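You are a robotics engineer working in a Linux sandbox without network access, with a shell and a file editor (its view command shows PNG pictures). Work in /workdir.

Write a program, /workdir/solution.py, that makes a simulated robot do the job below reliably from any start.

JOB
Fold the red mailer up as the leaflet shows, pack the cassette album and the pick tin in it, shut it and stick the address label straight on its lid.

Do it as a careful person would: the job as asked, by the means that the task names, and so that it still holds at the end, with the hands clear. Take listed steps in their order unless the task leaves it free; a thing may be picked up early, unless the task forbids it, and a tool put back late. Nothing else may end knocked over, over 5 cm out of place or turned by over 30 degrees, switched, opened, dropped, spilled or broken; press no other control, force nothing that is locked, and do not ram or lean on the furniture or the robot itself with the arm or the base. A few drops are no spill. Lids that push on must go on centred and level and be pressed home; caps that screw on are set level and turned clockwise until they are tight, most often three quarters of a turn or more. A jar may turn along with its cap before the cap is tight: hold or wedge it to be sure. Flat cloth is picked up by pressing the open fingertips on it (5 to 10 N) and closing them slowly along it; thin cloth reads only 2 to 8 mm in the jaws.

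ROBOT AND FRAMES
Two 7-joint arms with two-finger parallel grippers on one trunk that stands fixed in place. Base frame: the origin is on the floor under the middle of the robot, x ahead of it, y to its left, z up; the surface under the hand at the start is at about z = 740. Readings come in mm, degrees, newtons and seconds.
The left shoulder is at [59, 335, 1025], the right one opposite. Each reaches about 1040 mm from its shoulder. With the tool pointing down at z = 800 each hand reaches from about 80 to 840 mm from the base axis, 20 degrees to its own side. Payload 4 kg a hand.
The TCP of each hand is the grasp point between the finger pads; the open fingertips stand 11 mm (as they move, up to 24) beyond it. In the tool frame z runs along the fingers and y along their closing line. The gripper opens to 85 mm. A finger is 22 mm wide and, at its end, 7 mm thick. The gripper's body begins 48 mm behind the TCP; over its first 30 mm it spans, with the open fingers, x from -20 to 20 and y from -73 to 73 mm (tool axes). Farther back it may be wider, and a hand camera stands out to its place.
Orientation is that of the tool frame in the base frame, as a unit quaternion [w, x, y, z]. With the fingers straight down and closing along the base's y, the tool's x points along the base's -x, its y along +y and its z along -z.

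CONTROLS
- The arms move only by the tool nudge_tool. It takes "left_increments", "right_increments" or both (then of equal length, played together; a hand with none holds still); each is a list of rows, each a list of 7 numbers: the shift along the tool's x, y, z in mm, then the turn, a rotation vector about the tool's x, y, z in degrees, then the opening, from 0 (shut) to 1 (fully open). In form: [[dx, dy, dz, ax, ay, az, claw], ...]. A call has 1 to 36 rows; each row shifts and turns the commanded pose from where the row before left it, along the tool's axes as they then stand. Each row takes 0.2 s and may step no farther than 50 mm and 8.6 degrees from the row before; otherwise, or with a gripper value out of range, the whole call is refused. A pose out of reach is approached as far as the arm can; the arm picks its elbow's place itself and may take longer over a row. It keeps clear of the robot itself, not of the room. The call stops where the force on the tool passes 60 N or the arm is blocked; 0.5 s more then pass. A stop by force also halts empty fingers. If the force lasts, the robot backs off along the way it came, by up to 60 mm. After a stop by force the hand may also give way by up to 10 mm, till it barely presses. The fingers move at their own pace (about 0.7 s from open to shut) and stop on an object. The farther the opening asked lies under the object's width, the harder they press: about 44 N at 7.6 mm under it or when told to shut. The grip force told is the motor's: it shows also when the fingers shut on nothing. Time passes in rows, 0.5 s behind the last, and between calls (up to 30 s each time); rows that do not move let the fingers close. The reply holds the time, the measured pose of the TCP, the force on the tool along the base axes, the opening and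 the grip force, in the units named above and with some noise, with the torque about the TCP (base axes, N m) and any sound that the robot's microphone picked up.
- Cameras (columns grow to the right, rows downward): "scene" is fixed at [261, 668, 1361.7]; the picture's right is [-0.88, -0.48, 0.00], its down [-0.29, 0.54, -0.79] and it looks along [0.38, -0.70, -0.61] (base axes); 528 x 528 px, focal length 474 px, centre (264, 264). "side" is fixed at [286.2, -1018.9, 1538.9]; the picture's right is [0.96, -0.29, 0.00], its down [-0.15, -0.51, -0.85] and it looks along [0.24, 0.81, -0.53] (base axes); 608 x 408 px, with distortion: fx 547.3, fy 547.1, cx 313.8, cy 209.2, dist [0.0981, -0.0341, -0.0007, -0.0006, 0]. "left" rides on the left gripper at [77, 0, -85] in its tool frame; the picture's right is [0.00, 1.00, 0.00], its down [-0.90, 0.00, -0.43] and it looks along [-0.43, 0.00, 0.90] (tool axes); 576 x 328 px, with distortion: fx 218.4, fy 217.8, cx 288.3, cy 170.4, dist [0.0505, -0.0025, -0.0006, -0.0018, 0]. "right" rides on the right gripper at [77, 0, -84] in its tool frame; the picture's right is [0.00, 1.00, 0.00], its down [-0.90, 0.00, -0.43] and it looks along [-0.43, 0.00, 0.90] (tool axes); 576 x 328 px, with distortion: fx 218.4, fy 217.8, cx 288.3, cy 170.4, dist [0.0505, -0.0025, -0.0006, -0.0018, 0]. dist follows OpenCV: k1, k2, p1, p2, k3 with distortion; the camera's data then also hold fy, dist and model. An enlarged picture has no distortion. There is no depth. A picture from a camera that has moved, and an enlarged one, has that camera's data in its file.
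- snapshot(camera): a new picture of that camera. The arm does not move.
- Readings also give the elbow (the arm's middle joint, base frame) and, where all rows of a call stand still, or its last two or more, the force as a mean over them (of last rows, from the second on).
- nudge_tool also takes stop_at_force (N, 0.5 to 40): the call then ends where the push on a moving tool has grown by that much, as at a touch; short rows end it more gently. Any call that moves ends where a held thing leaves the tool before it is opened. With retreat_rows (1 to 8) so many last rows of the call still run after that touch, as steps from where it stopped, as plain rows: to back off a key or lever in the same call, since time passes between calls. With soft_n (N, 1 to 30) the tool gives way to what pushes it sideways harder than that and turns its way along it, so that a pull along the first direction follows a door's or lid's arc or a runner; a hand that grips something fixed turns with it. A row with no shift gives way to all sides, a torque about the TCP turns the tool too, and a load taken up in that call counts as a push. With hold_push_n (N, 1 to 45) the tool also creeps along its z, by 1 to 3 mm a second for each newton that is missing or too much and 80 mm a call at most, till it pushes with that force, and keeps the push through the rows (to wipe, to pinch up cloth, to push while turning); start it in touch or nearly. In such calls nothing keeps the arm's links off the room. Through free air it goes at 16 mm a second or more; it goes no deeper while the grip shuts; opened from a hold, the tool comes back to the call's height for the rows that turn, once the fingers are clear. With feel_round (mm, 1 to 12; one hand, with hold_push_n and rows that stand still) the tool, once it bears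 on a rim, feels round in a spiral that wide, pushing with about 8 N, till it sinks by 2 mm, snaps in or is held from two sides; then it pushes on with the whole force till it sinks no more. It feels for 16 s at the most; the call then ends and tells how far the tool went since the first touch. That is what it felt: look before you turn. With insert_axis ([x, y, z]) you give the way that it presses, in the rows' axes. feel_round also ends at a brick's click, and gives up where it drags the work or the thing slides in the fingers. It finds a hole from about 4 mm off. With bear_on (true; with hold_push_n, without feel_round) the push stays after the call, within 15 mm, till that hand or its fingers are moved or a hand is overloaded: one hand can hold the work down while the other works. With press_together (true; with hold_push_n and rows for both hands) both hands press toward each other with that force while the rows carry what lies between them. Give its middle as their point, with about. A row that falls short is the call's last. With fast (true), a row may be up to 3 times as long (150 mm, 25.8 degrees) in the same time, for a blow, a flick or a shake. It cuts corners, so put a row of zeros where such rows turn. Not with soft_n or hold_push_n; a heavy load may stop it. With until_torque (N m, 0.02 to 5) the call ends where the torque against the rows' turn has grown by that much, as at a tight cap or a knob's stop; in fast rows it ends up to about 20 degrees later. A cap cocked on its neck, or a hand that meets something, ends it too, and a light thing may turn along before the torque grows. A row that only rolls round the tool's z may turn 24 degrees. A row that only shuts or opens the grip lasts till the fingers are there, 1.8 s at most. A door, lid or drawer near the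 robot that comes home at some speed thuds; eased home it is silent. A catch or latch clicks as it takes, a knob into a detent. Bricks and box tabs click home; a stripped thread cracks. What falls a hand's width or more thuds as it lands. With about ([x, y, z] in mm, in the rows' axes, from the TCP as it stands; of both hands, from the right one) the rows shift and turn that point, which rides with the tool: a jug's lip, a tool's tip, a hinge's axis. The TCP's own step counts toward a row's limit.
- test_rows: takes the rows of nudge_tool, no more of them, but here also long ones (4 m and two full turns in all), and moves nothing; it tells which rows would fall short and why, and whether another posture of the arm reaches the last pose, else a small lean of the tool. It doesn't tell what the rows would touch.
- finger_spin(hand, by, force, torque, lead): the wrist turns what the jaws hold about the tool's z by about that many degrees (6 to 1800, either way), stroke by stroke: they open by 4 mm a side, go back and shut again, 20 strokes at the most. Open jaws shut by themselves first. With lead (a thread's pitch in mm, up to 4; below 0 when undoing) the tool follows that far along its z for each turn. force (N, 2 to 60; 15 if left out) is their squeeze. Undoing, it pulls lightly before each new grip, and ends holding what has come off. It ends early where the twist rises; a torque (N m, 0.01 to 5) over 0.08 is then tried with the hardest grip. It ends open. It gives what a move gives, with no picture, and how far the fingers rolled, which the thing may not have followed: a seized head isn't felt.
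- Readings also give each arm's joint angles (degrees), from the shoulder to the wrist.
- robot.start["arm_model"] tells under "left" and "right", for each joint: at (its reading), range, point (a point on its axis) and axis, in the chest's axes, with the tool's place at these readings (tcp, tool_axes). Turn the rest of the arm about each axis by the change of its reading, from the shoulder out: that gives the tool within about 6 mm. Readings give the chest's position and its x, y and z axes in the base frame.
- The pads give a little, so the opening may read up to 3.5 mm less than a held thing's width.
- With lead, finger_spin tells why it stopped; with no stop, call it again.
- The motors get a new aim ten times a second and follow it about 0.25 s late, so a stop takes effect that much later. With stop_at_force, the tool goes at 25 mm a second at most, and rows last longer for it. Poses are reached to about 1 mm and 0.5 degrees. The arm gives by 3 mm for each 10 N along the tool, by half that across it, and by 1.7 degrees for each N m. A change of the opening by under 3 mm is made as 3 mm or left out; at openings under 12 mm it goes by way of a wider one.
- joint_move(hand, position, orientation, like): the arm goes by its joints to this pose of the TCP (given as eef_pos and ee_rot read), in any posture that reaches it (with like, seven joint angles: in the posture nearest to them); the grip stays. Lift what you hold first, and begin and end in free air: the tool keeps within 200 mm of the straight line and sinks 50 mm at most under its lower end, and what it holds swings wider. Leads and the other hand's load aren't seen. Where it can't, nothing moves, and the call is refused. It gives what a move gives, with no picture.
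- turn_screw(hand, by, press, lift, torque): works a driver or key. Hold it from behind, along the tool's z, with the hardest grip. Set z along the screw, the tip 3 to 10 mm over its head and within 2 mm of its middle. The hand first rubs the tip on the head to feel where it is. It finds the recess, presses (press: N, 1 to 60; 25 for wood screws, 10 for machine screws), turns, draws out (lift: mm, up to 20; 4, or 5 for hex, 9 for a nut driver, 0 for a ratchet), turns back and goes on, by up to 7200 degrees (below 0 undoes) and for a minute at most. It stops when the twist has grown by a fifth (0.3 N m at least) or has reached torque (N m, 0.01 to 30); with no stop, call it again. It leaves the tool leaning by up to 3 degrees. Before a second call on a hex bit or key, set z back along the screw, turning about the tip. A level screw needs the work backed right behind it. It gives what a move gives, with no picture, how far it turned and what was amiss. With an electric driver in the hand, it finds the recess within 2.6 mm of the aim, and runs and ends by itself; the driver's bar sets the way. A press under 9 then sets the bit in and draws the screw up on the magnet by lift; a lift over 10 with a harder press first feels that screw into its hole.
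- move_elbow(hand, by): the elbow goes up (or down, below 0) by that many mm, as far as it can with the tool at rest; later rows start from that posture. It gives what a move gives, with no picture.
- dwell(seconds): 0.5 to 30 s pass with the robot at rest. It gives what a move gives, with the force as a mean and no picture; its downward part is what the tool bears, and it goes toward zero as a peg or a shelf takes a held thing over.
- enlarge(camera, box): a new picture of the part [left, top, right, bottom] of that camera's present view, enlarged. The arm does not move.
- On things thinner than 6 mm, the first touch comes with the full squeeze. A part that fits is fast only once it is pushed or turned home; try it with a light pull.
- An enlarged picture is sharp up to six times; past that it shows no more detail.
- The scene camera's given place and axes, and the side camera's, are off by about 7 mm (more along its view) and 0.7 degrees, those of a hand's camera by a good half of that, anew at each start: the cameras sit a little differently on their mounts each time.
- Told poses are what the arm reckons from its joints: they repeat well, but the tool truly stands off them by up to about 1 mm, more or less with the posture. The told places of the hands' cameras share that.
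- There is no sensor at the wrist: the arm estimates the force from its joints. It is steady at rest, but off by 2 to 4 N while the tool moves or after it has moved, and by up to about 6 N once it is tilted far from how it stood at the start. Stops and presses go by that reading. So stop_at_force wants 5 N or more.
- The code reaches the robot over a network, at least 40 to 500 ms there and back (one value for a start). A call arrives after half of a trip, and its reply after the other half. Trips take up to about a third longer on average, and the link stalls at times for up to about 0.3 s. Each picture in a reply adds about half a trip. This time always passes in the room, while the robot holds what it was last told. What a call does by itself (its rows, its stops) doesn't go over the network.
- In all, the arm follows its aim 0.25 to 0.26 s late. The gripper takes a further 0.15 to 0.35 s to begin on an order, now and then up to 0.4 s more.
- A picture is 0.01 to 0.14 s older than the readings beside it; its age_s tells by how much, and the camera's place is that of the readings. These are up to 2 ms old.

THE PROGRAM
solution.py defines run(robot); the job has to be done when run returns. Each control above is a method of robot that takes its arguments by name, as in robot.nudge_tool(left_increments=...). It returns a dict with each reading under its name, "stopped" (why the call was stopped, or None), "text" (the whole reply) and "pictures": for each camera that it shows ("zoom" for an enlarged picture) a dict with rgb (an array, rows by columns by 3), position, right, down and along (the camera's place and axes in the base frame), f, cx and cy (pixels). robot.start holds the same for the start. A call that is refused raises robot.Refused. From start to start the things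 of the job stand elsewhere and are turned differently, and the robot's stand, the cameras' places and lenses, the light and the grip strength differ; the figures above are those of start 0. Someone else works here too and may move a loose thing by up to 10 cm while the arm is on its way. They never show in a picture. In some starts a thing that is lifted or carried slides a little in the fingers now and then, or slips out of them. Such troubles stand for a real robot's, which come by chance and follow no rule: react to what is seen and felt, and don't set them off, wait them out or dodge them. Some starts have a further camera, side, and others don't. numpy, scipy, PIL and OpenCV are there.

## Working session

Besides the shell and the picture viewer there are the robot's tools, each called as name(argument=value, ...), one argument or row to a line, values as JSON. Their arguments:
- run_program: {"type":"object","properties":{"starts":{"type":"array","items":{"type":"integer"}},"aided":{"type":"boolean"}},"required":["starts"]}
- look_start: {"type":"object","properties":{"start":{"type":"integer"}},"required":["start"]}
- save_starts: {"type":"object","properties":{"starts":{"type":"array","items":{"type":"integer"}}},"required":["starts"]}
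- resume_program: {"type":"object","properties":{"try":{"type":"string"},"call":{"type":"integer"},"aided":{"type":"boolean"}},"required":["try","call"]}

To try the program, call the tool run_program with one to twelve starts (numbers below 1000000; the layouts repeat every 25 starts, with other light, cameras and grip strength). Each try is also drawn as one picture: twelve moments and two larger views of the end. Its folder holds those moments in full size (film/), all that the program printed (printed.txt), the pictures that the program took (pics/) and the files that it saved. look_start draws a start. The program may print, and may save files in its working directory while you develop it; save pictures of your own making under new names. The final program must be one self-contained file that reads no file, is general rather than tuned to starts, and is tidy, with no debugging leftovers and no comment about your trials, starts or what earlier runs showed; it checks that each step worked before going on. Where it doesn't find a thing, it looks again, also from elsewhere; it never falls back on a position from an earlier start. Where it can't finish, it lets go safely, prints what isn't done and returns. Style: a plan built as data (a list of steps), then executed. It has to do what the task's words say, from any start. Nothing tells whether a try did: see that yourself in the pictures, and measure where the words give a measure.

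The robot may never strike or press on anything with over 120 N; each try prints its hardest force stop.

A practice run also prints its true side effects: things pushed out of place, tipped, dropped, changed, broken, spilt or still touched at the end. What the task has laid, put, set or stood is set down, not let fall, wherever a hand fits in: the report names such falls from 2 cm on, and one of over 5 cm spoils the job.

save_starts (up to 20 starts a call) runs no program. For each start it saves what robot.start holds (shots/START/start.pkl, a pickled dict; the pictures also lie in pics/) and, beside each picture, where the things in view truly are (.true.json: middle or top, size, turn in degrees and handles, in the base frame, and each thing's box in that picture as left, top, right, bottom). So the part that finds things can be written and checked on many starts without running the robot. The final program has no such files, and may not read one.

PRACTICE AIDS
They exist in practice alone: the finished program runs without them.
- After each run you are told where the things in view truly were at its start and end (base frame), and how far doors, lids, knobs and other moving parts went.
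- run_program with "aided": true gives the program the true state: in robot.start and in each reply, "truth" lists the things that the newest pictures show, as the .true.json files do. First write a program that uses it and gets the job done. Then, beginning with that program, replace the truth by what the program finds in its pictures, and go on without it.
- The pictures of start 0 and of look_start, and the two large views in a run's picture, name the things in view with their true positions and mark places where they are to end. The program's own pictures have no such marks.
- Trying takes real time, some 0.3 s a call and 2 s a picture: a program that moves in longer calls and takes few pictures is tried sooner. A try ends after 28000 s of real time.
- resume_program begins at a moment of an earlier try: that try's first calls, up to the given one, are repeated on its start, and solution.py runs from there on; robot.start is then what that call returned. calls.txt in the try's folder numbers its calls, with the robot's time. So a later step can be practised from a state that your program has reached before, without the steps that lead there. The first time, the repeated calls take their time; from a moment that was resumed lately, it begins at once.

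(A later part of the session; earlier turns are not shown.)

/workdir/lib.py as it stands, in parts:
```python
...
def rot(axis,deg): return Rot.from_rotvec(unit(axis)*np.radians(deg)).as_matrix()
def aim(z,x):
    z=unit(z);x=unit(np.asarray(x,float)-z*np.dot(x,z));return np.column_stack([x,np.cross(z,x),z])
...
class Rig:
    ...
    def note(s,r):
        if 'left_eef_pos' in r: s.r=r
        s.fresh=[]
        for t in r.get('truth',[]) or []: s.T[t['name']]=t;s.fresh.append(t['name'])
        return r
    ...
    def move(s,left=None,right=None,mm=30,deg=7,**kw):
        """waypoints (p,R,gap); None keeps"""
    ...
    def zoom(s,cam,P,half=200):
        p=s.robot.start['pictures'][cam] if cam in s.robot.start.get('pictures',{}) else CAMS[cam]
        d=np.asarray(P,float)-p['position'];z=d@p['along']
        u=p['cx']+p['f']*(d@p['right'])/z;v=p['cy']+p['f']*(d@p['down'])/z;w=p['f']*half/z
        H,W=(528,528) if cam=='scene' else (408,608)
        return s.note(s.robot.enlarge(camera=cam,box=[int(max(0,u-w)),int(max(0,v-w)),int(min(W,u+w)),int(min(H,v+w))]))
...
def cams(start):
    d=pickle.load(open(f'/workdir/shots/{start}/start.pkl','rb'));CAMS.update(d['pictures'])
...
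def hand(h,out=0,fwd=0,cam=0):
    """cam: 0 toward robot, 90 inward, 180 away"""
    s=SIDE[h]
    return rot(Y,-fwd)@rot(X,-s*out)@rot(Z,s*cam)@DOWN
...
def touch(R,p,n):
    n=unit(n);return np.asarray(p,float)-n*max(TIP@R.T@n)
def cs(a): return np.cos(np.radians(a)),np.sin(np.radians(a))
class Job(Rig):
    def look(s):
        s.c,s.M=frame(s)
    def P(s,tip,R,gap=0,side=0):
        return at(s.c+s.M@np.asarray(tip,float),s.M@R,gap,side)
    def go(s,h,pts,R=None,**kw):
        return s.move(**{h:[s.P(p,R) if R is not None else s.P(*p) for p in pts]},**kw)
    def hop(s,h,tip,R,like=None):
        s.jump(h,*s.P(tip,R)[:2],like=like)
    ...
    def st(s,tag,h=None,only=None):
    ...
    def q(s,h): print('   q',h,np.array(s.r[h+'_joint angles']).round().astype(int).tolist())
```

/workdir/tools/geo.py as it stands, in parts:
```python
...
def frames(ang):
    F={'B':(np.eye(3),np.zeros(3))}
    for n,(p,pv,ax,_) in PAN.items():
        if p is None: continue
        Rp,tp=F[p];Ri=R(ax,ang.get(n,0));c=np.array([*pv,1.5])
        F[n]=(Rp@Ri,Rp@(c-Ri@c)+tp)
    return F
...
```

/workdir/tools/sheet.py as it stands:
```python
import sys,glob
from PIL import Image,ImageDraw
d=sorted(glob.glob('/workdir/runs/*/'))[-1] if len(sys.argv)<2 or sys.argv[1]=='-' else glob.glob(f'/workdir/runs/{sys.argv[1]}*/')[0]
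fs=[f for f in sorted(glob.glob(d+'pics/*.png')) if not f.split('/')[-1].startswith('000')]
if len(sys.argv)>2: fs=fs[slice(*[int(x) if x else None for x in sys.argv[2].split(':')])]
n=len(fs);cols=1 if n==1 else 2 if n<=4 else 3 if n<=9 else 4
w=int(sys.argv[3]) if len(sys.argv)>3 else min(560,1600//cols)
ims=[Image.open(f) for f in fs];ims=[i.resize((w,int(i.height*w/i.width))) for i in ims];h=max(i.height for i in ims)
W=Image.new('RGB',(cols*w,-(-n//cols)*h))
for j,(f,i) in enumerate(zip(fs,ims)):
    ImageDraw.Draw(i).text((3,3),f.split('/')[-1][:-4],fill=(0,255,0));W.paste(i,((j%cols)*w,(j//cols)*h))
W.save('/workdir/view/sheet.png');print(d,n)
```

run_program(
  starts=[22],
  aided=true,
)

```text
start 22: the program ran to its end; ended at 99 s after 37 calls; force stops 0; side effects: order box is still touched; picture: runs/018_start22/film.png
truly, at the start (base frame, mm): red mailer middle [633.0, 1.0, 741.0], turned -85.0 degrees; cassette album middle [741.0, 218.0, 774.0], turned -69.0 degrees; red mailer inside top [637.0, 2.0, 743.0], turned -85.0 degrees; pick tin middle [746.0, 333.0, 750.0], turned -102.0 degrees; address label middle [728.0, -198.0, 816.0], turned -106.0 degrees; red mailer left inner wall middle [619.0, 172.0, 741.0], turned to 0.0 degrees (shut 90.0, open 0.0); red mailer left front ear middle [546.0, 103.0, 741.0], turned to -0.0 degrees (shut 90.0, open 0.0); red mailer left wall top middle [621.0, 144.0, 741.0], turned to 0.0 degrees (shut 90.0, open 0.0); red mailer left outer wall middle [624.0, 115.0, 741.0], turned to -0.0 degrees (shut 90.0, open 0.0); red mailer left back ear middle [702.0, 116.0, 741.0], turned to 0.0 degrees (shut 90.0, open 0.0); red mailer right front ear middle [565.0, -113.0, 741.0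], turned to -0.0 degrees (shut 90.0, open 0.0); red mailer front wall middle [555.0, -5.0, 741.0], turned to 0.0 degrees (shut 90.0, open 0.0); red mailer right wall top middle [646.0, -141.0, 741.0], turned to 0.0 degrees (shut 90.0, open 0.0); red mailer right outer wall middle [643.0, -112.0, 741.0], turned to -0.0 degrees (shut 90.0, open 0.0); red mailer right inner wall middle [648.0, -169.0, 741.0], turned to 0.0 degrees (shut 90.0, open 0.0); red mailer left lid wing middle [783.0, 110.0, 741.0], turned to 0.0 degrees (shut 90.0, open 0.0)
truly, at the end (base frame, mm): red mailer middle [522.0, 0.0, 741.0], turned -83.0 degrees; cassette album middle [741.0, 218.0, 774.0], turned -69.0 degrees; red mailer inside top [526.0, 0.0, 743.0], turned -83.0 degrees; pick tin middle [746.0, 333.0, 750.0], turned -102.0 degrees; address label middle [728.0, -198.0, 816.0], turned -106.0 degrees; red mailer right lid wing middle [692.0, -75.0, 742.0], turned to 0.7 degrees (shut 90.0, open 0.0); red mailer front wall middle [460.0, -8.0, 765.0], turned to 69.5 degrees (shut 90.0, open 0.0); red mailer left outer wall middle [508.0, 113.0, 742.0], turned to 0.4 degrees (shut 90.0, open 0.0); red mailer back wall middle [601.0, 10.0, 741.0], turned to -0.0 degrees (shut 90.0, open 0.0); red mailer left front ear middle [447.0, 99.0, 764.0], turned to 0.0 degrees (shut 90.0, open 0.0); red mailer left back ear middle [586.0, 117.0, 742.0], turned to 0.0 degrees (shut 90.0, open 0.0); red mailer left wall top middle [504.0, 141.0, 742.0], turned to -0.0 degrees (shut 90.0, open 0.0); red mailer right back ear middle [614.0, -98.0, 742.0], turned to 0.1 degrees (shut 90.0, open 0.0); label feeder middle [779.0, -213.0, 777.0], turned -106.0 degrees; red mailer left inner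 wall middle [500.0, 170.0, 742.0], turned to -0.0 degrees (shut 90.0, open 0.0); red mailer lid middle [678.0, 20.0, 742.0], turned to 0.2 degrees (shut 90.0, open 0.0)
truly, parts that move: red mailer left inner wall turns from 90 (shut) to 0 (open) degrees: 0 at the start, 0 to 0 on the way, -0 at the end; red mailer left front ear turns from 90 (shut) to 0 (open) degrees: -0 at the start, -0 to -0 on the way, 0 at the end; red mailer left wall top turns from 90 (shut) to 0 (open) degrees: 0 at the start, 0 to 0 on the way, -0 at the end; red mailer left outer wall turns from 90 (shut) to 0 (open) degrees: -0 at the start, -0 to 0.4 on the way, 0.4 at the end; red mailer left back ear turns from 90 (shut) to 0 (open) degrees: 0 at the start, 0 to 0 on the way, 0 at the end; red mailer right front ear turns from 90 (shut) to 0 (open) degrees: -0 at the start, -0 to -0 on the way, 0 at the end; red mailer front wall turns from 90 (shut) to 0 (open) degrees: 0 at the start, 0 to 125 on the way, 69.5 at the end; red mailer right wall top turns from 90 (shut) to 0 (open) degrees: 0 at the start, 0 to 0 on the way, 0 at the end
8 press box[633, 1, 741] 5 0 |  | l[ 5.3 49.6  4.1] F[0.6 2.1 7.9] e4 r[  5.2 -50.1   4. ] F[-2.5 -1.5  7.2] e4  
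13 drag box[523, 0, 741] 2 0 |  | l[ 7.7 50.   4.2] F[ 2.4  5.8 10.6] e4 r[  9.  -50.9   4.3] F[ 2.3 -3.1  8.8] e5  
17 press box[521, 0, 741] 2 0 |  | l[ 5.6 50.3  3.8] F[-0.7  3.   9.6] e3 r[  5.9 -50.4   3.7] F[-1.8 -1.5  7.9] e3  
18 drag box[515, 0, 741] 1 0 |  | l[ 7.9 50.2  3.9] F[3.9 3.  8.8] e4 r[  8.9 -50.9   4. ] F[ 2.9 -0.4  6.4] e5  
   q left [-16, 60, -50, 100, 29, 27, 142]
   q right [-14, 58, -45, 100, 18, 26, 151]
24 pin box[514, -1, 741] 1 0 |  | l[ 3.9 25.1  4. ] F[-2.5 -0.1 11.7] e5  
   q right [67, 34, -8, 135, -83, -47, 17]
38 130 box[524, -1, 741] 6 0 | FW=111 | r[-34.  -39.3  33.2] F[-5.4 -1.3  3.8] e5  
39 off box[523, -1, 741] 6 0 | FW=55 | r[-80.7 -40.6  24.5] F[ 1.1 -2.9  0.7] e1  
42 130 box[523, -1, 741] 6 0 | FW=112 | r[-34.9 -38.9  30.6] F[-3.6 -1.9  3.4] e2  
43 off box[523, -1, 741] 6 0 | FW=58 | r[-80.9 -40.   24.4] F[ 0.2 -1.9  0.9] e0  
46 130 box[523, -1, 741] 6 0 | FW=112 | r[-34.9 -39.   30.6] F[-4.1 -1.6  4.7] e2  
66 held box[523, -1, 741] 6 0 | FW=112 | r[-34.9 -39.3  30.3] F[-4.  -1.9  4.6] e2  
68 off box[523, -1, 741] 6 0 | FW=66 | r[-80.9 -39.8  24.1] F[ 1.  -1.6  0.4] e0  
71 140 box[523, -1, 741] 6 0 | FW=121 | r[-30.8 -39.3  26. ] F[-4.  -1.   3.9] e2  
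72 off box[523, -1, 741] 6 0 | FW=68 | r[-80.7 -39.9  24.1] F[-0.4 -1.  -0.1] e0  
75 145 box[523, -1, 741] 6 0 | FW=125 | r[-28.5 -39.8  24.2] F[-2.6 -1.5  2.7] e1  
77 off box[523, -1, 741] 6 0 | FW=70 | r[-80.8 -40.1  23.9] F[ 0.1 -1.7 -0.2] e0  
   q right [10, 65, -39, 34, -143, -88, -114]
90 table box[523, -1, 741] 6 0 | FW=70 | r[ 170.  -135.1    0.1] F[-0.3  0.2  0.6] e1  
92 edge box[522, 0, 741] 7 0 | FW=70 | r[ 170.7 -126.4    0.9] F[ 1.  -3.6  0. ] e2  
93 wing 20 box[522, 0, 741] 7 0 | FW=70 RLW=1 | r[ 170.8 -122.8   13.5] F[-0.7  0.2 -1.7] e1  
95 wing 45 box[522, 0, 741] 7 0 | FW=70 RLW=1 | r[ 169.8 -113.9   20.7] F[ 0.  -0.3 -0.9] e0  
97 wing 70 box[522, 0, 741] 7 0 | FW=70 RLW=1 | r[ 169.7 -100.7   23.5] F[-0.1 -0.2 -1.8] e0  
99 off box[522, 0, 741] 7 0 | FW=70 RLW=1 | r[ 169.8 -139.    25.5] F[-0.6  0.6 -1. ] e1
```

```bash
cd /workdir && python3 tools/sheet.py - 0:4 600; cat runs/018_start22/calls.txt | cut -c1-110 | tail -40
```

```text
/workdir/runs/018_start22/ 2
1 2.7 s nudge_tool
2 4.6 s nudge_tool
3 6.4 s nudge_tool
4 7.8 s nudge_tool
5 13.0 s nudge_tool
6 14.4 s nudge_tool
7 15.5 s nudge_tool
8 16.9 s nudge_tool
9 18.1 s nudge_tool
10 19.6 s nudge_tool
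11 21.2 s nudge_tool
12 22.2 s nudge_tool
13 23.9 s nudge_tool
14 31.9 s joint_move
15 33.9 s nudge_tool
16 37.7 s nudge_tool
17 39.3 s nudge_tool
18 41.7 s nudge_tool
19 43.3 s nudge_tool
20 45.7 s nudge_tool
21 66.5 s dwell
22 68.2 s nudge_tool
23 70.8 s nudge_tool
24 72.5 s nudge_tool
25 75.2 s nudge_tool
26 76.8 s nudge_tool
27 78.4 s nudge_tool
28 86.3 s joint_move
29 88.0 s nudge_tool
30 89.6 s nudge_tool
31 89.9 s enlarge
32 91.7 s nudge_tool
33 93.2 s nudge_tool
34 95.1 s nudge_tool
35 96.9 s nudge_tool
36 97.2 s enlarge
37 98.6 s nudge_tool
```

View /workdir/view/sheet.png

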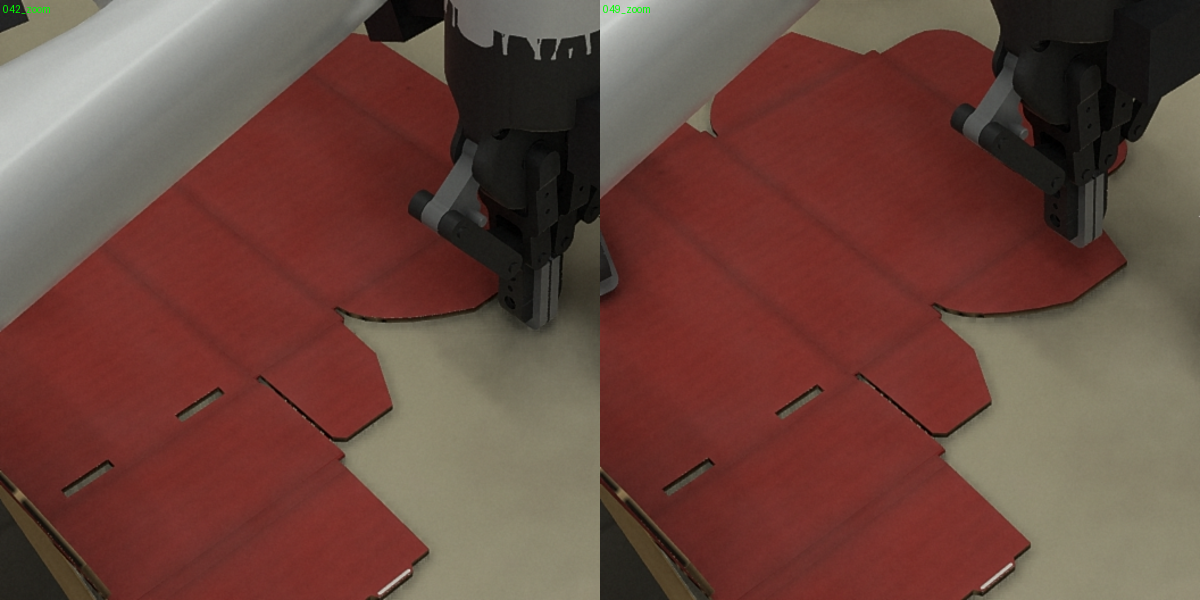

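```bash
cd /workdir && cat > solution.py <<'EOF'
import sys;sys.path[:0]=['/workdir','/workdir/tools']
from lib import *
import geo
def pt(name,uv,**ang):
    R,t=geo.frames(ang)[name];return R@[*uv,1.5]+t
def run(robot):
    g=Job(robot);cams(22);g.look()
    RP=hand('right',0,30,0)
    g.move(left=[g.P([60,150,120],hand('left',45))],right=[g.P([-40,-30,70],hand('right',10,10))])
    g.go('right',[[-62,30,25]],RP);g.q('right')
    RL=hand('left',48)
    g.go('left',[[140,135,60],[140,135,8]],RL);g.q('left')
    g.go('right',[touch(RP,[-58,30,3],-Z),touch(RP,[-56,30,-10],-Z)],RP,mm=3);g.st('rock',['right'])
    g.zoom('scene',g.c+[60,30,40],150)
    g.go('left',[[140,97,8]],RL,mm=10);g.st('under','left')
    g.go('right',[touch(RP,[-58,30,15],-Z)],RP,mm=5);g.st('prop')
    g.go('right',[touch(RP,[3,30,30],-Z)],RP)
    g.go('right',[touch(RP,[3,30,-7],-Z)],RP,mm=4);g.st('pin',['right'])
    g.zoom('scene',g.c+[60,30,40],150);g.look()
    def lift(a):
        R=hand('left',48,-min(25,max(0,a-15)))
        C=pt('LLW',(140,114),BW=a,L=.4*a,LLW=.5*a)
        return (C+R@[-8*cs(90-1.4*a)[0],13,24],R)
    print(lift(15)[0],lift(45)[0])
    g.go('left',[lift(a) for a in(15,20,25,30,35,40,45)],mm=8);g.st('lift',['left']);g.q('left')
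    g.zoom('scene',g.c+[60,30,60],150)
    def arc(a,r=36):
        c,s=cs(a);n=np.array([-s,0,c]);R=hand('left',52,-max(0,min(25,90-a)))
        return (touch(R,np.array([54,66,1.5])+r*np.array([c,0,s])-1.5*n,n),R)
    g.go('left',[arc(65)],mm=8);g.st('65',['left'])
    g.zoom('scene',g.c+[60,30,60],150)
    g.go('left',[arc(a) for a in range(75,136,10)],mm=8);g.st('135',['left','right'])
    g.zoom('scene',g.c+[20,30,60],150)
    g.note(robot.dwell(seconds=30));g.st('held',['left'])
    g.go('left',[arc(a) for a in range(125,70,-10)]+[([95,130,50],hand('left',52,-15))],mm=15);g.st('off',['left'])
    g.zoom('scene',g.c+[20,30,60],150)
EOF
```

```text
(no output)
```

resume_program(
  try="runs/018_start22",
  call=10,
  aided=true,
)

```text
start 22: the program ran to its end; ended at 81 s after 19 calls; force stops 0; side effects: order box is still touched; picture: runs/019_start22/film.png
truly, at the start (base frame, mm): red mailer middle [633.0, 1.0, 741.0], turned -85.0 degrees; cassette album middle [741.0, 218.0, 774.0], turned -69.0 degrees; red mailer inside top [637.0, 2.0, 743.0], turned -85.0 degrees; pick tin middle [746.0, 333.0, 750.0], turned -102.0 degrees; address label middle [728.0, -198.0, 816.0], turned -106.0 degrees; red mailer left inner wall middle [619.0, 172.0, 741.0], turned to 0.0 degrees (shut 90.0, open 0.0); red mailer left front ear middle [546.0, 103.0, 741.0], turned to -0.0 degrees (shut 90.0, open 0.0); red mailer left wall top middle [621.0, 144.0, 741.0], turned to 0.0 degrees (shut 90.0, open 0.0); red mailer left outer wall middle [624.0, 115.0, 741.0], turned to -0.0 degrees (shut 90.0, open 0.0); red mailer left back ear middle [702.0, 116.0, 741.0], turned to 0.0 degrees (shut 90.0, open 0.0); red mailer right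 front ear middle [565.0, -113.0, 741.0], turned to -0.0 degrees (shut 90.0, open 0.0); red mailer front wall middle [555.0, -5.0, 741.0], turned to 0.0 degrees (shut 90.0, open 0.0); red mailer right wall top middle [646.0, -141.0, 741.0], turned to 0.0 degrees (shut 90.0, open 0.0); red mailer right outer wall middle [643.0, -112.0, 741.0], turned to -0.0 degrees (shut 90.0, open 0.0); red mailer right inner wall middle [648.0, -169.0, 741.0], turned to 0.0 degrees (shut 90.0, open 0.0); red mailer left lid wing middle [783.0, 110.0, 741.0], turned to 0.0 degrees (shut 90.0, open 0.0)
truly, at the end (base frame, mm): red mailer middle [514.0, -6.0, 741.0], turned -97.0 degrees; cassette album middle [741.0, 218.0, 774.0], turned -69.0 degrees; red mailer inside top [518.0, -6.0, 743.0], turned -97.0 degrees; pick tin middle [746.0, 333.0, 750.0], turned -102.0 degrees; address label middle [728.0, -198.0, 816.0], turned -106.0 degrees; red mailer left back ear middle [604.0, 93.0, 742.0], turned to 0.0 degrees (shut 90.0, open 0.0); red mailer front wall middle [435.0, 3.0, 741.0], turned to -0.6 degrees (shut 90.0, open 0.0); red mailer left outer wall middle [527.0, 107.0, 742.0], turned to 0.2 degrees (shut 90.0, open 0.0); red mailer left front ear middle [449.0, 111.0, 741.0], turned to 0.0 degrees (shut 90.0, open 0.0); red mailer back wall middle [593.0, -15.0, 742.0], turned to 0.3 degrees (shut 90.0, open 0.0); red mailer left lid wing middle [683.0, 70.0, 742.0], turned to 1.4 degrees (shut 90.0, open 0.0); red mailer left wall top middle [531.0, 136.0, 742.0], turned to -0.0 degrees (shut 90.0, open 0.0); red mailer left inner wall middle [534.0, 164.0, 742.0], turned to -0.0 degrees (shut 90.0, open 0.0); red mailer right outer wall middle [501.0, -119.0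, 742.0], turned to 0.2 degrees (shut 90.0, open 0.0); red mailer right front ear middle [424.0, -105.0, 741.0], turned to 0.0 degrees (shut 90.0, open 0.0); red mailer right back ear middle [579.0, -123.0, 742.0], turned to 0.1 degrees (shut 90.0, open 0.0)
truly, parts that move: red mailer left inner wall turns from 90 (shut) to 0 (open) degrees: 0 at the start, 0 to 0 on the way, -0 at the end; red mailer left front ear turns from 90 (shut) to 0 (open) degrees: -0 at the start, -0 to -0 on the way, 0 at the end; red mailer left wall top turns from 90 (shut) to 0 (open) degrees: 0 at the start, 0 to 0 on the way, -0 at the end; red mailer left outer wall turns from 90 (shut) to 0 (open) degrees: -0 at the start, -0 to 0.2 on the way, 0.2 at the end; red mailer left back ear turns from 90 (shut) to 0 (open) degrees: 0 at the start, 0 to 0 on the way, 0 at the end; red mailer right front ear turns from 90 (shut) to 0 (open) degrees: -0 at the start, -0 to -0 on the way, 0 at the end; red mailer front wall turns from 90 (shut) to 0 (open) degrees: 0 at the start, -0.6 to 0.1 on the way, -0.6 at the end; red mailer right wall top turns from 90 (shut) to 0 (open) degrees: 0 at the start, 0 to 0 on the way, 0 at the end
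   q right [74, 44, 24, 112, 39, 13, 85]
   q left [-33, 87, -71, 72, 31, 51, 167]
28 rock box[511, 0, 753] 1 21 |  | r[-56.1  30.5  -4.1] F[-0.5 -1.4  2.1] e1  
31 under box[509, -2, 753] -1 21 | BW=-1 | l[140.3  96.4   7.7] F[-0.2  1.6  0.4] e1  
33 prop box[514, -5, 744] -4 5 | BW=-1 FW=-1 LLW=1 |  
37 pin box[514, -6, 741] -4 0 | BW=6 FW=-1 L=2 LLW=8 | r[ 3.  31.1  7.9] F[-3.  -3.  17.5] e9  
[137.1 104.5   6. ] [ 88.9 102.   48.9]
41 lift box[514, -6, 741] -7 0 | FW=-1 LLW=1 | l[ 88.8 101.8  49.4] F[1.8 1.5 0.9] e1  
   q left [-20, 87, -70, 51, 21, 79, 156]
43 65 box[514, -6, 741] -7 0 | FW=-1 LLW=1 | l[79.8 65.1 29. ] F[1.6 2.1 2.5] e1  
46 135 box[514, -6, 741] -7 0 | FW=-1 LLW=1 | l[37.8 66.1 36.6] F[1.5 2.6 2.6] e0 r[ 1.2 37.4  8. ] F[-1.5 -4.6 15.3] e10  
78 held box[514, -6, 741] -7 0 | FW=-1 LLW=1 | l[37.8 65.8 36.6] F[1.4 2.5 2.5] e0  
81 off box[514, -6, 741] -7 0 | FW=-1 LLW=1 | l[ 94.7 129.6  50.9] F[0.4 1.3 1.8] e1
```

```bash
cd /workdir && python3 tools/sheet.py - 0:4 600
```

```text
/workdir/runs/019_start22/ 4
```

View /workdir/view/sheet.png

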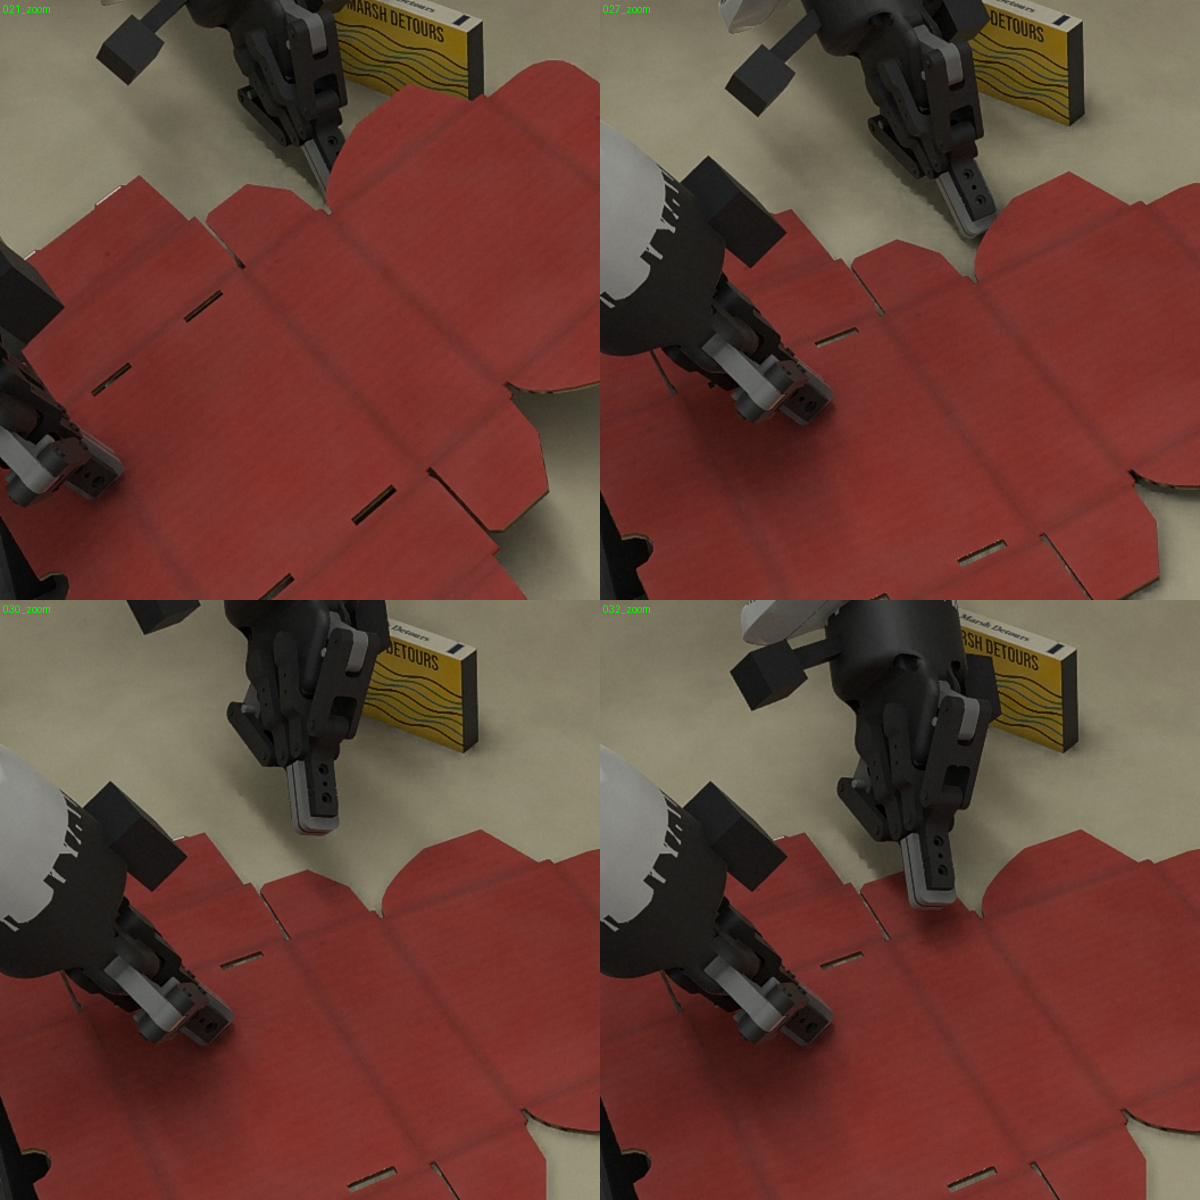

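```bash
cd /workdir && cat > solution.py <<'EOF'
import sys;sys.path[:0]=['/workdir','/workdir/tools']
from lib import *
import geo
EDGE=-31
def rocked(al,p,R=np.eye(3)):
    Q=rot(Y,-al);e=np.array([EDGE,0,0.]);return e+Q@(p-e),Q@R
def fork(al,th,lid,w,gap,out=0):
    R,t=geo.frames(dict(BW=th,L=lid,LLW=w))['LLW']
    return (*rocked(al,R@[168,89+out,1.5]+t,R@aim(-Y,X)),gap)
def run(robot):
    g=Job(robot);cams(22);g.look()
    RP=hand('right',0,50,0)
    g.move(left=[g.P([60,150,180],hand('left',45))],right=[g.P([-40,-30,70],hand('right',10,10))])
    g.go('right',[[-62,10,25]],RP);g.q('right')
    p,R,_=fork(25,0,0,20,40,60)
    g.hop('left',p+[0,0,50],R,like=[-30,80,-70,70,30,60,0]);g.q('left')
    g.go('left',[fork(25,-4,0,20,40,50)])
    g.go('right',[touch(RP,rocked(a,np.array([-64,10,3]))[0],-Z)+[11,0,0] for a in(0,8,16,25)],RP,mm=3);g.st('rock',['right'])
    g.zoom('scene',g.c+[60,30,40],170)
    g.go('left',[fork(25,-4,0,20,40)],mm=10);g.st('around','left')
    g.go('left',[fork(25,0,0,20,6)]*4,mm=10);g.st('fork','left');print(g.r['left_finger_gap'])
    g.go('right',[[-60,10,25],[3,10,40]],RP);g.st('free')
    g.zoom('scene',g.c+[60,30,40],170)
    A=np.linspace(0,1,9)
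    g.move(left=[g.P(*fork(25*(1-a),45*a,-8*a,20,6)) for a in A],right=[g.P(touch(RP,rocked(25*(1-a),np.array([3,10,3]))[0],-Z),RP) for a in A],mm=5,deg=4)
    g.st('down',['left','right'])
    g.go('right',[touch(RP,[3,10,-10],-Z)],RP,mm=4);g.st('pin',['right'])
    g.zoom('scene',g.c+[60,30,40],170)
    path=lambda th:fork(0,th,-8-12*(th-45)/90,20-20*(th-45)/90,6)
    g.go('left',[path(a) for a in range(50,91,5)],mm=15,deg=5);g.st('90',['left','right'])
    g.go('left',[path(a) for a in range(95,136,5)],mm=15,deg=5);g.st('135',['left','right']);g.q('left')
    g.zoom('scene',g.c+[20,30,60],170)
    g.note(robot.dwell(seconds=30));g.st('held',['left'])
    g.go('left',[fork(0,a,-10,0,6) for a in range(130,79,-10)]);g.st('80',['left'])
    g.go('left',[fork(0,80,-10,0,40)]*3+[fork(0,80,-10,0,40,60)]);g.st('off',['left'])
    g.zoom('scene',g.c+[20,30,60],170)
EOF
```

```text
(no output)
```

resume_program(
  try="runs/018_start22",
  call=10,
  aided=true,
)

```text
start 22: the program ran to its end; ended at 93 s after 20 calls; force stops 0; side effects: order box is still touched; picture: runs/020_start22/film.png
truly, at the start (base frame, mm): red mailer middle [633.0, 1.0, 741.0], turned -85.0 degrees; cassette album middle [741.0, 218.0, 774.0], turned -69.0 degrees; red mailer inside top [637.0, 2.0, 743.0], turned -85.0 degrees; pick tin middle [746.0, 333.0, 750.0], turned -102.0 degrees; address label middle [728.0, -198.0, 816.0], turned -106.0 degrees; red mailer left inner wall middle [619.0, 172.0, 741.0], turned to 0.0 degrees (shut 90.0, open 0.0); red mailer left front ear middle [546.0, 103.0, 741.0], turned to -0.0 degrees (shut 90.0, open 0.0); red mailer left wall top middle [621.0, 144.0, 741.0], turned to 0.0 degrees (shut 90.0, open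 0.0); red mailer left outer wall middle [624.0, 115.0, 741.0], turned to -0.0 degrees (shut 90.0, open 0.0); red mailer left back ear middle [702.0, 116.0, 741.0], turned to 0.0 degrees (shut 90.0, open 0.0); red mailer right front ear middle [565.0, -113.0, 741.0], turned to -0.0 degrees (shut 90.0, open 0.0); red mailer front wall middle [555.0, -5.0, 741.0], turned to 0.0 degrees (shut 90.0, open 0.0); red mailer right wall top middle [646.0, -141.0, 741.0], turned to 0.0 degrees (shut 90.0, open 0.0); red mailer right outer wall middle [643.0, -112.0, 741.0], turned to -0.0 degrees (shut 90.0, open 0.0); red mailer right inner wall middle [648.0, -169.0, 741.0], turned to 0.0 degrees (shut 90.0, open 0.0); red mailer left lid wing middle [783.0, 110.0, 741.0], turned to 0.0 degrees (shut 90.0, open 0.0)
truly, at the end (base frame, mm): red mailer middle [511.0, 0.0, 741.0], turned -89.0 degrees; cassette album middle [741.0, 218.0, 774.0], turned -69.0 degrees; red mailer inside top [515.0, 0.0, 743.0], turned -89.0 degrees; pick tin middle [746.0, 333.0, 750.0], turned -102.0 degrees; address label middle [728.0, -198.0, 816.0], turned -106.0 degrees; red mailer front wall middle [432.0, -1.0, 741.0], turned to -0.4 degrees (shut 90.0, open 0.0); red mailer left lid wing middle [601.0, 97.0, 839.0], turned to 3.8 degrees (shut 90.0, open 0.0); red mailer back wall middle [575.0, 1.0, 765.0], turned to 68.1 degrees (shut 90.0, open 0.0); red mailer left outer wall middle [509.0, 114.0, 742.0], turned to 0.1 degrees (shut 90.0, open 0.0); red mailer left back ear middle [572.0, 110.0, 764.0], turned to 0.0 degrees (shut 90.0, open 0.0); red mailer left front ear middle [431.0, 107.0, 741.0], turned to 0.0 degrees (shut 90.0, open 0.0); red mailer lid middle [603.0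, 2.0, 838.0], turned to 0.8 degrees (shut 90.0, open 0.0); red mailer right outer wall middle [513.0, -114.0, 742.0], turned to 0.9 degrees (shut 90.0, open 0.0); red mailer left wall top middle [509.0, 143.0, 742.0], turned to -0.0 degrees (shut 90.0, open 0.0); red mailer right front ear middle [435.0, -109.0, 741.0], turned to 0.0 degrees (shut 90.0, open 0.0); red mailer left inner wall middle [508.0, 171.0, 742.0], turned to -0.0 degrees (shut 90.0, open 0.0)
truly, parts that move: red mailer left inner wall turns from 90 (shut) to 0 (open) degrees: 0 at the start, 0 to 0 on the way, -0 at the end; red mailer left front ear turns from 90 (shut) to 0 (open) degrees: -0 at the start, -0 to -0 on the way, 0 at the end; red mailer left wall top turns from 90 (shut) to 0 (open) degrees: 0 at the start, 0 to 0 on the way, -0 at the end; red mailer left outer wall turns from 90 (shut) to 0 (open) degrees: -0 at the start, -0 to 0.1 on the way, 0.1 at the end; red mailer left back ear turns from 90 (shut) to 0 (open) degrees: 0 at the start, 0 to 0 on the way, 0 at the end; red mailer right front ear turns from 90 (shut) to 0 (open) degrees: -0 at the start, -0 to -0 on the way, 0 at the end; red mailer front wall turns from 90 (shut) to 0 (open) degrees: 0 at the start, -0.4 to 0.1 on the way, -0.4 at the end; red mailer right wall top turns from 90 (shut) to 0 (open) degrees: 0 at the start, 0 to 0 on the way, 0 at the end
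   q right [35, 66, -49, 122, 114, 88, 23]
   q left [-46, 91, -84, 82, 20, 45, 16]
39 rock box[508, 0, 758] 1 30 |  | r[-51.4  10.4  -3. ] F[-1.4 -3.5  2.1] e1  
42 around box[508, 0, 757] 1 29 |  | l[149.8  88.2  81.7] F[1.9 1.3 1.9] e1  
43 fork box[508, 0, 756] 1 27 | BW=-2 LLW=12 | l[147.3  88.9  89.4] F[ 0.7  2.5 -0.2] e1  
6.3
45 free box[507, -1, 757] 2 24 | L=1 LLW=10 ROW=2 |  
48 down box[509, 0, 748] 1 13 | BW=15 L=9 LLW=15 ROW=1 | l[138.1  88.6  78.2] F[ 4.1  2.  -0.2] e1 r[ 1.4 10.8 16.9] F[-6.  -4.5 13.4] e6  
50 pin box[511, 0, 741] 1 0 | BW=34 L=9 LLW=19 ROW=1 | r[ 2.8 10.8 10.6] F[-7.  -8.1 22.9] e12  
53 90 box[511, 0, 741] 1 0 | BW=76 L=8 LLW=11 ROW=1 | l[ 67.4  89.3 114.5] F[5.3 0.8 1.1] e1 r[ 3.  10.9 10.6] F[-6.9 -7.9 22.9] e12  
56 135 box[511, 0, 741] 1 0 | BW=119 L=6 LLW=1 | l[-10.7  89.3  96.6] F[2.4 1.7 5. ] e3 r[ 3.  10.9 10.6] F[-6.5 -7.8 22.6] e12  
   q left [-54, 117, -83, 97, 24, 44, 120]
87 held box[511, 0, 741] 1 0 | BW=120 L=5 LLW=1 | l[-10.6  89.5  96.2] F[2.8 2.  4.7] e2  
90 80 box[511, 0, 741] 1 0 | BW=72 L=1 LLW=3 ROW=1 | l[ 84.9  89.5 110.9] F[0.9 0.6 2.5] e1  
93 off box[511, 0, 741] 1 0 | BW=68 L=1 LLW=4 ROW=1 | l[ 84.5 148.7 110.5] F[3.3 1.2 1.6] e1
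```

```bash
cd /workdir && python3 tools/sheet.py - 0:5 500; grep -n "" runs/020_start22/calls.txt | tail -22 | cut -d: -f2 | tr '\n' ';'
```

```text
/workdir/runs/020_start22/ 5
9 18.1 s nudge_tool;10 19.6 s nudge_tool;11 21.8 s nudge_tool;12 26.4 s nudge_tool;13 34.6 s joint_move;14 36.0 s nudge_tool;15 39.2 s nudge_tool;16 39.6 s enlarge;17 41.5 s nudge_tool;18 43.1 s nudge_tool;19 44.8 s nudge_tool;20 45.0 s enlarge;21 48.4 s nudge_tool;22 50.0 s nudge_tool;23 50.3 s enlarge;24 53.1 s nudge_tool;25 55.7 s nudge_tool;26 56.0 s enlarge;27 87.0 s dwell;28 90.0 s nudge_tool;29 92.6 s nudge_tool;30 92.9 s enlarge;
```

View /workdir/view/sheet.png

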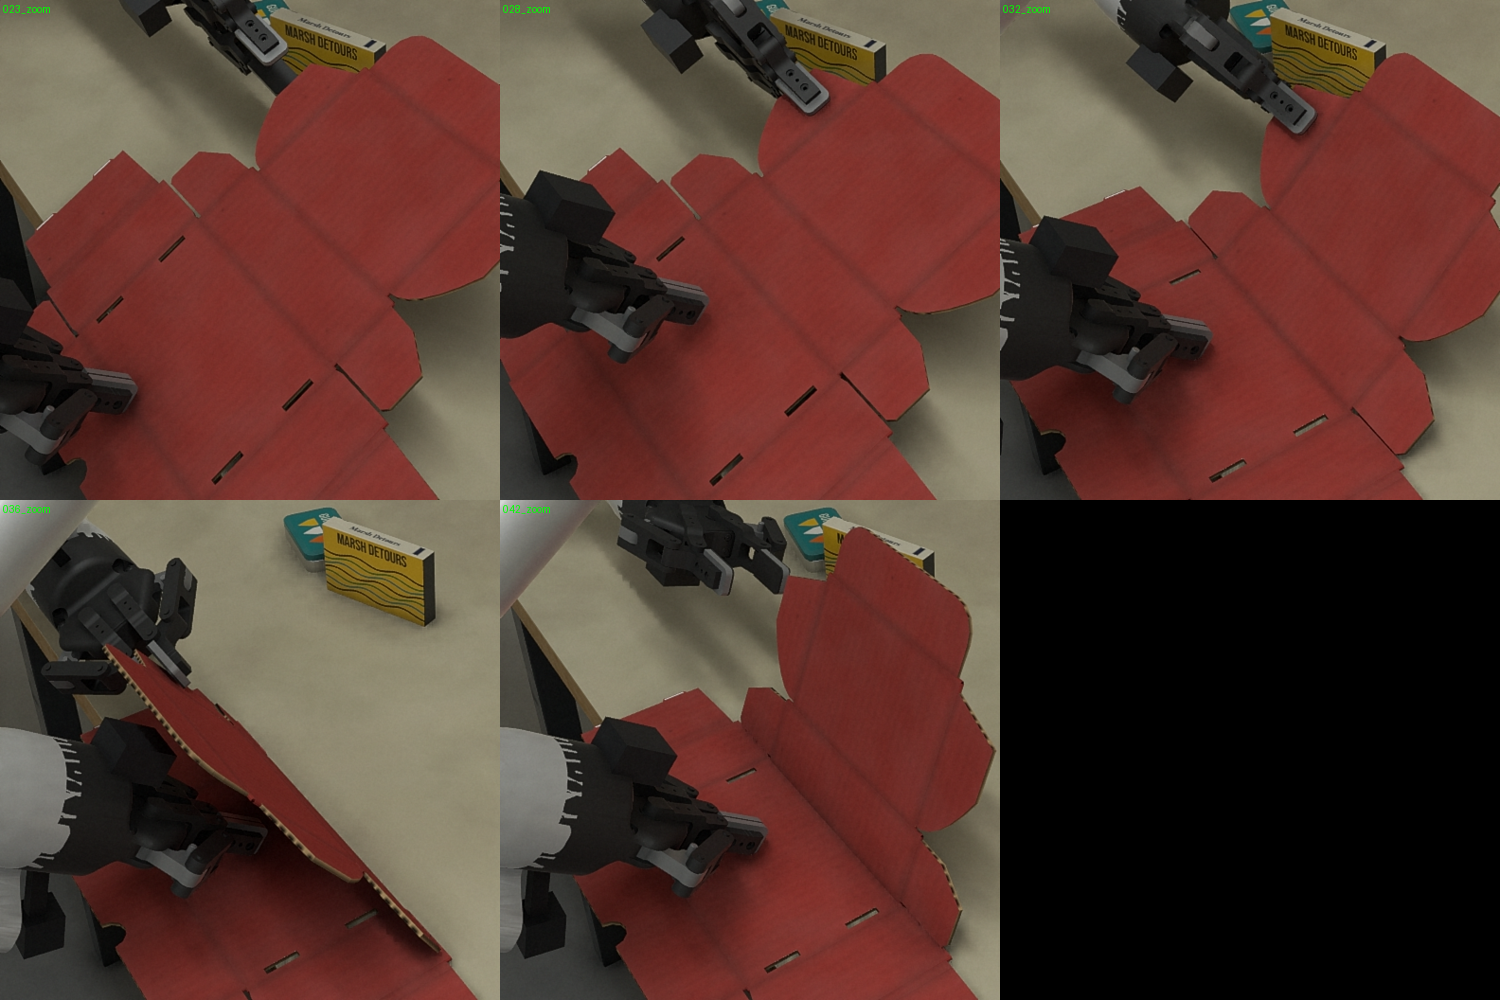

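```bash
cd /workdir && cat > ex.py <<'EOF'
import sys;sys.path[:0]=['/workdir','/workdir/tools']
from lib import *
import geo
EDGE=-31
def rocked(al,p,R=np.eye(3)):
    Q=rot(Y,-al);e=np.array([EDGE,0,0.]);return e+Q@(p-e),Q@R
def fork(al,th,lid,w,gap,out=0):
    R,t=geo.frames(dict(BW=th,L=lid,LLW=w))['LLW']
    return (*rocked(al,R@[168,89+out,1.5]+t,R@aim(-Y,X)),gap)
def face(name,uv,**ang):
    R,t=geo.frames(ang)[name];return R@[*uv,0]+t,R[:,2]
def poke(R,name,uv,**ang):
    p,n=face(name,uv,**ang);return (touch(R,p,n),R)
def pin(g,h,uv,R,depth=10):
    g.go(h,[touch(R,[*uv,15],-Z)],R);g.go(h,[touch(R,[*uv,3-depth],-Z)],R,mm=4)
EOF
cat > solution.py <<'EOF'
import sys;sys.path[:0]=['/workdir','/workdir/tools']
from ex import *
def run(robot):
    g=Job(robot);cams(22);g.look();g.c[:2]=[515,0];g.M=rot(Z,1)
    g.go('right',[touch(hand('right',0,50),[3,10,-10],-Z)],hand('right',0,50))
    path=lambda th:fork(0,th,-20-20*(th-90)/60,10-10*(th-90)/60,5)
    g.go('left',[path(a) for a in range(95,141,5)],mm=15,deg=5);g.st('140',['left','right'])
    g.go('left',[path(a) for a in range(145,156,5)],mm=15,deg=5);g.st('155',['left','right']);g.q('left')
    g.note(robot.dwell(seconds=30));g.st('held',['left'])
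    g.go('left',[fork(0,a,-10,0,6) for a in range(130,79,-10)])
    g.go('left',[fork(0,82,-10,0,40)]*3+[fork(0,82,-10,0,40,60)]);g.st('off',['left'])
    g.look()
    RL=hand('left',35)
    RR=hand('right',0,45)
    g.move(left=[g.P([0,150,130],hand('left',60,0,90)),g.P([-5,100,110],RL)],right=[g.P([-20,-10,40],RR),g.P([-130,-30,30],RR)]);g.q('left')
    pin(g,'left',(0,25),RL,13);g.st('pin','left');g.look()
    def wall(a):
        if a>=45: return poke(RR,'FW',(-54-36,-30),FW=a)
        return (face('FW',(-104,-30),FW=a)[0]+RR@[11,0,20],RR)
    print(wall(44.9)[0],wall(45)[0])
    g.go('right',[([-130,-30,-35],RR),wall(-15)])
    g.go('right',[wall(a) for a in range(-10,141,10)],mm=8);g.st('140',['left','right'])
    g.go('right',[wall(a) for a in (145,150)],mm=8);g.st('150',['left','right'])
    g.note(robot.dwell(seconds=30))
    g.go('right',[wall(a) for a in range(130,49,-20)]);g.st('off');g.look()
    RE=hand('right',40)
    g.go('right',[([-115,-100,40],RR),([-100,-125,30],RE)]);g.q('right')
    g.go('right',[poke(RE,'RFE',(-76,-117),FW=82,RFE=a) for a in range(-30,141,10)],mm=8);g.st('ear',['right'])
    g.zoom('scene',g.c+[0,-40,30],130)
    g.note(robot.dwell(seconds=10))
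    g.go('right',[poke(RE,'RFE',(-76,-117),FW=82,RFE=a) for a in range(120,39,-20)]);g.st('off',['right'])
    g.go('right',[[-30,-165,30],[95,-165,30]],RE)
    g.go('right',[poke(RE,'RBE',(76,-117),BW=80,RBE=a) for a in range(-30,141,10)],mm=8);g.st('ear',['right'])
    g.zoom('scene',g.c+[0,-40,30],130)
    g.note(robot.dwell(seconds=10))
    g.go('right',[poke(RE,'RBE',(76,-117),BW=80,RBE=a) for a in range(120,39,-20)]);g.st('off',['right'])
    g.go('right',[[20,-170,60]],RE)
    g.zoom('scene',g.c+[0,-40,30],130)
EOF
sed -i 's/return (face(.FW.,(-104,-30),FW=a)\[0\]+RR@\[11,0,20\],RR)/return (face("FW",(-104,-30),FW=a)[0]+RR@[11,0,18],RR)/' solution.py; python3 -c "
from ex import *
RR=hand('right',0,45);print(RR)"
```

```text
[[-0.7  0.   0.7]
 [ 0.   1.   0. ]
 [-0.7  0.  -0.7]]
```

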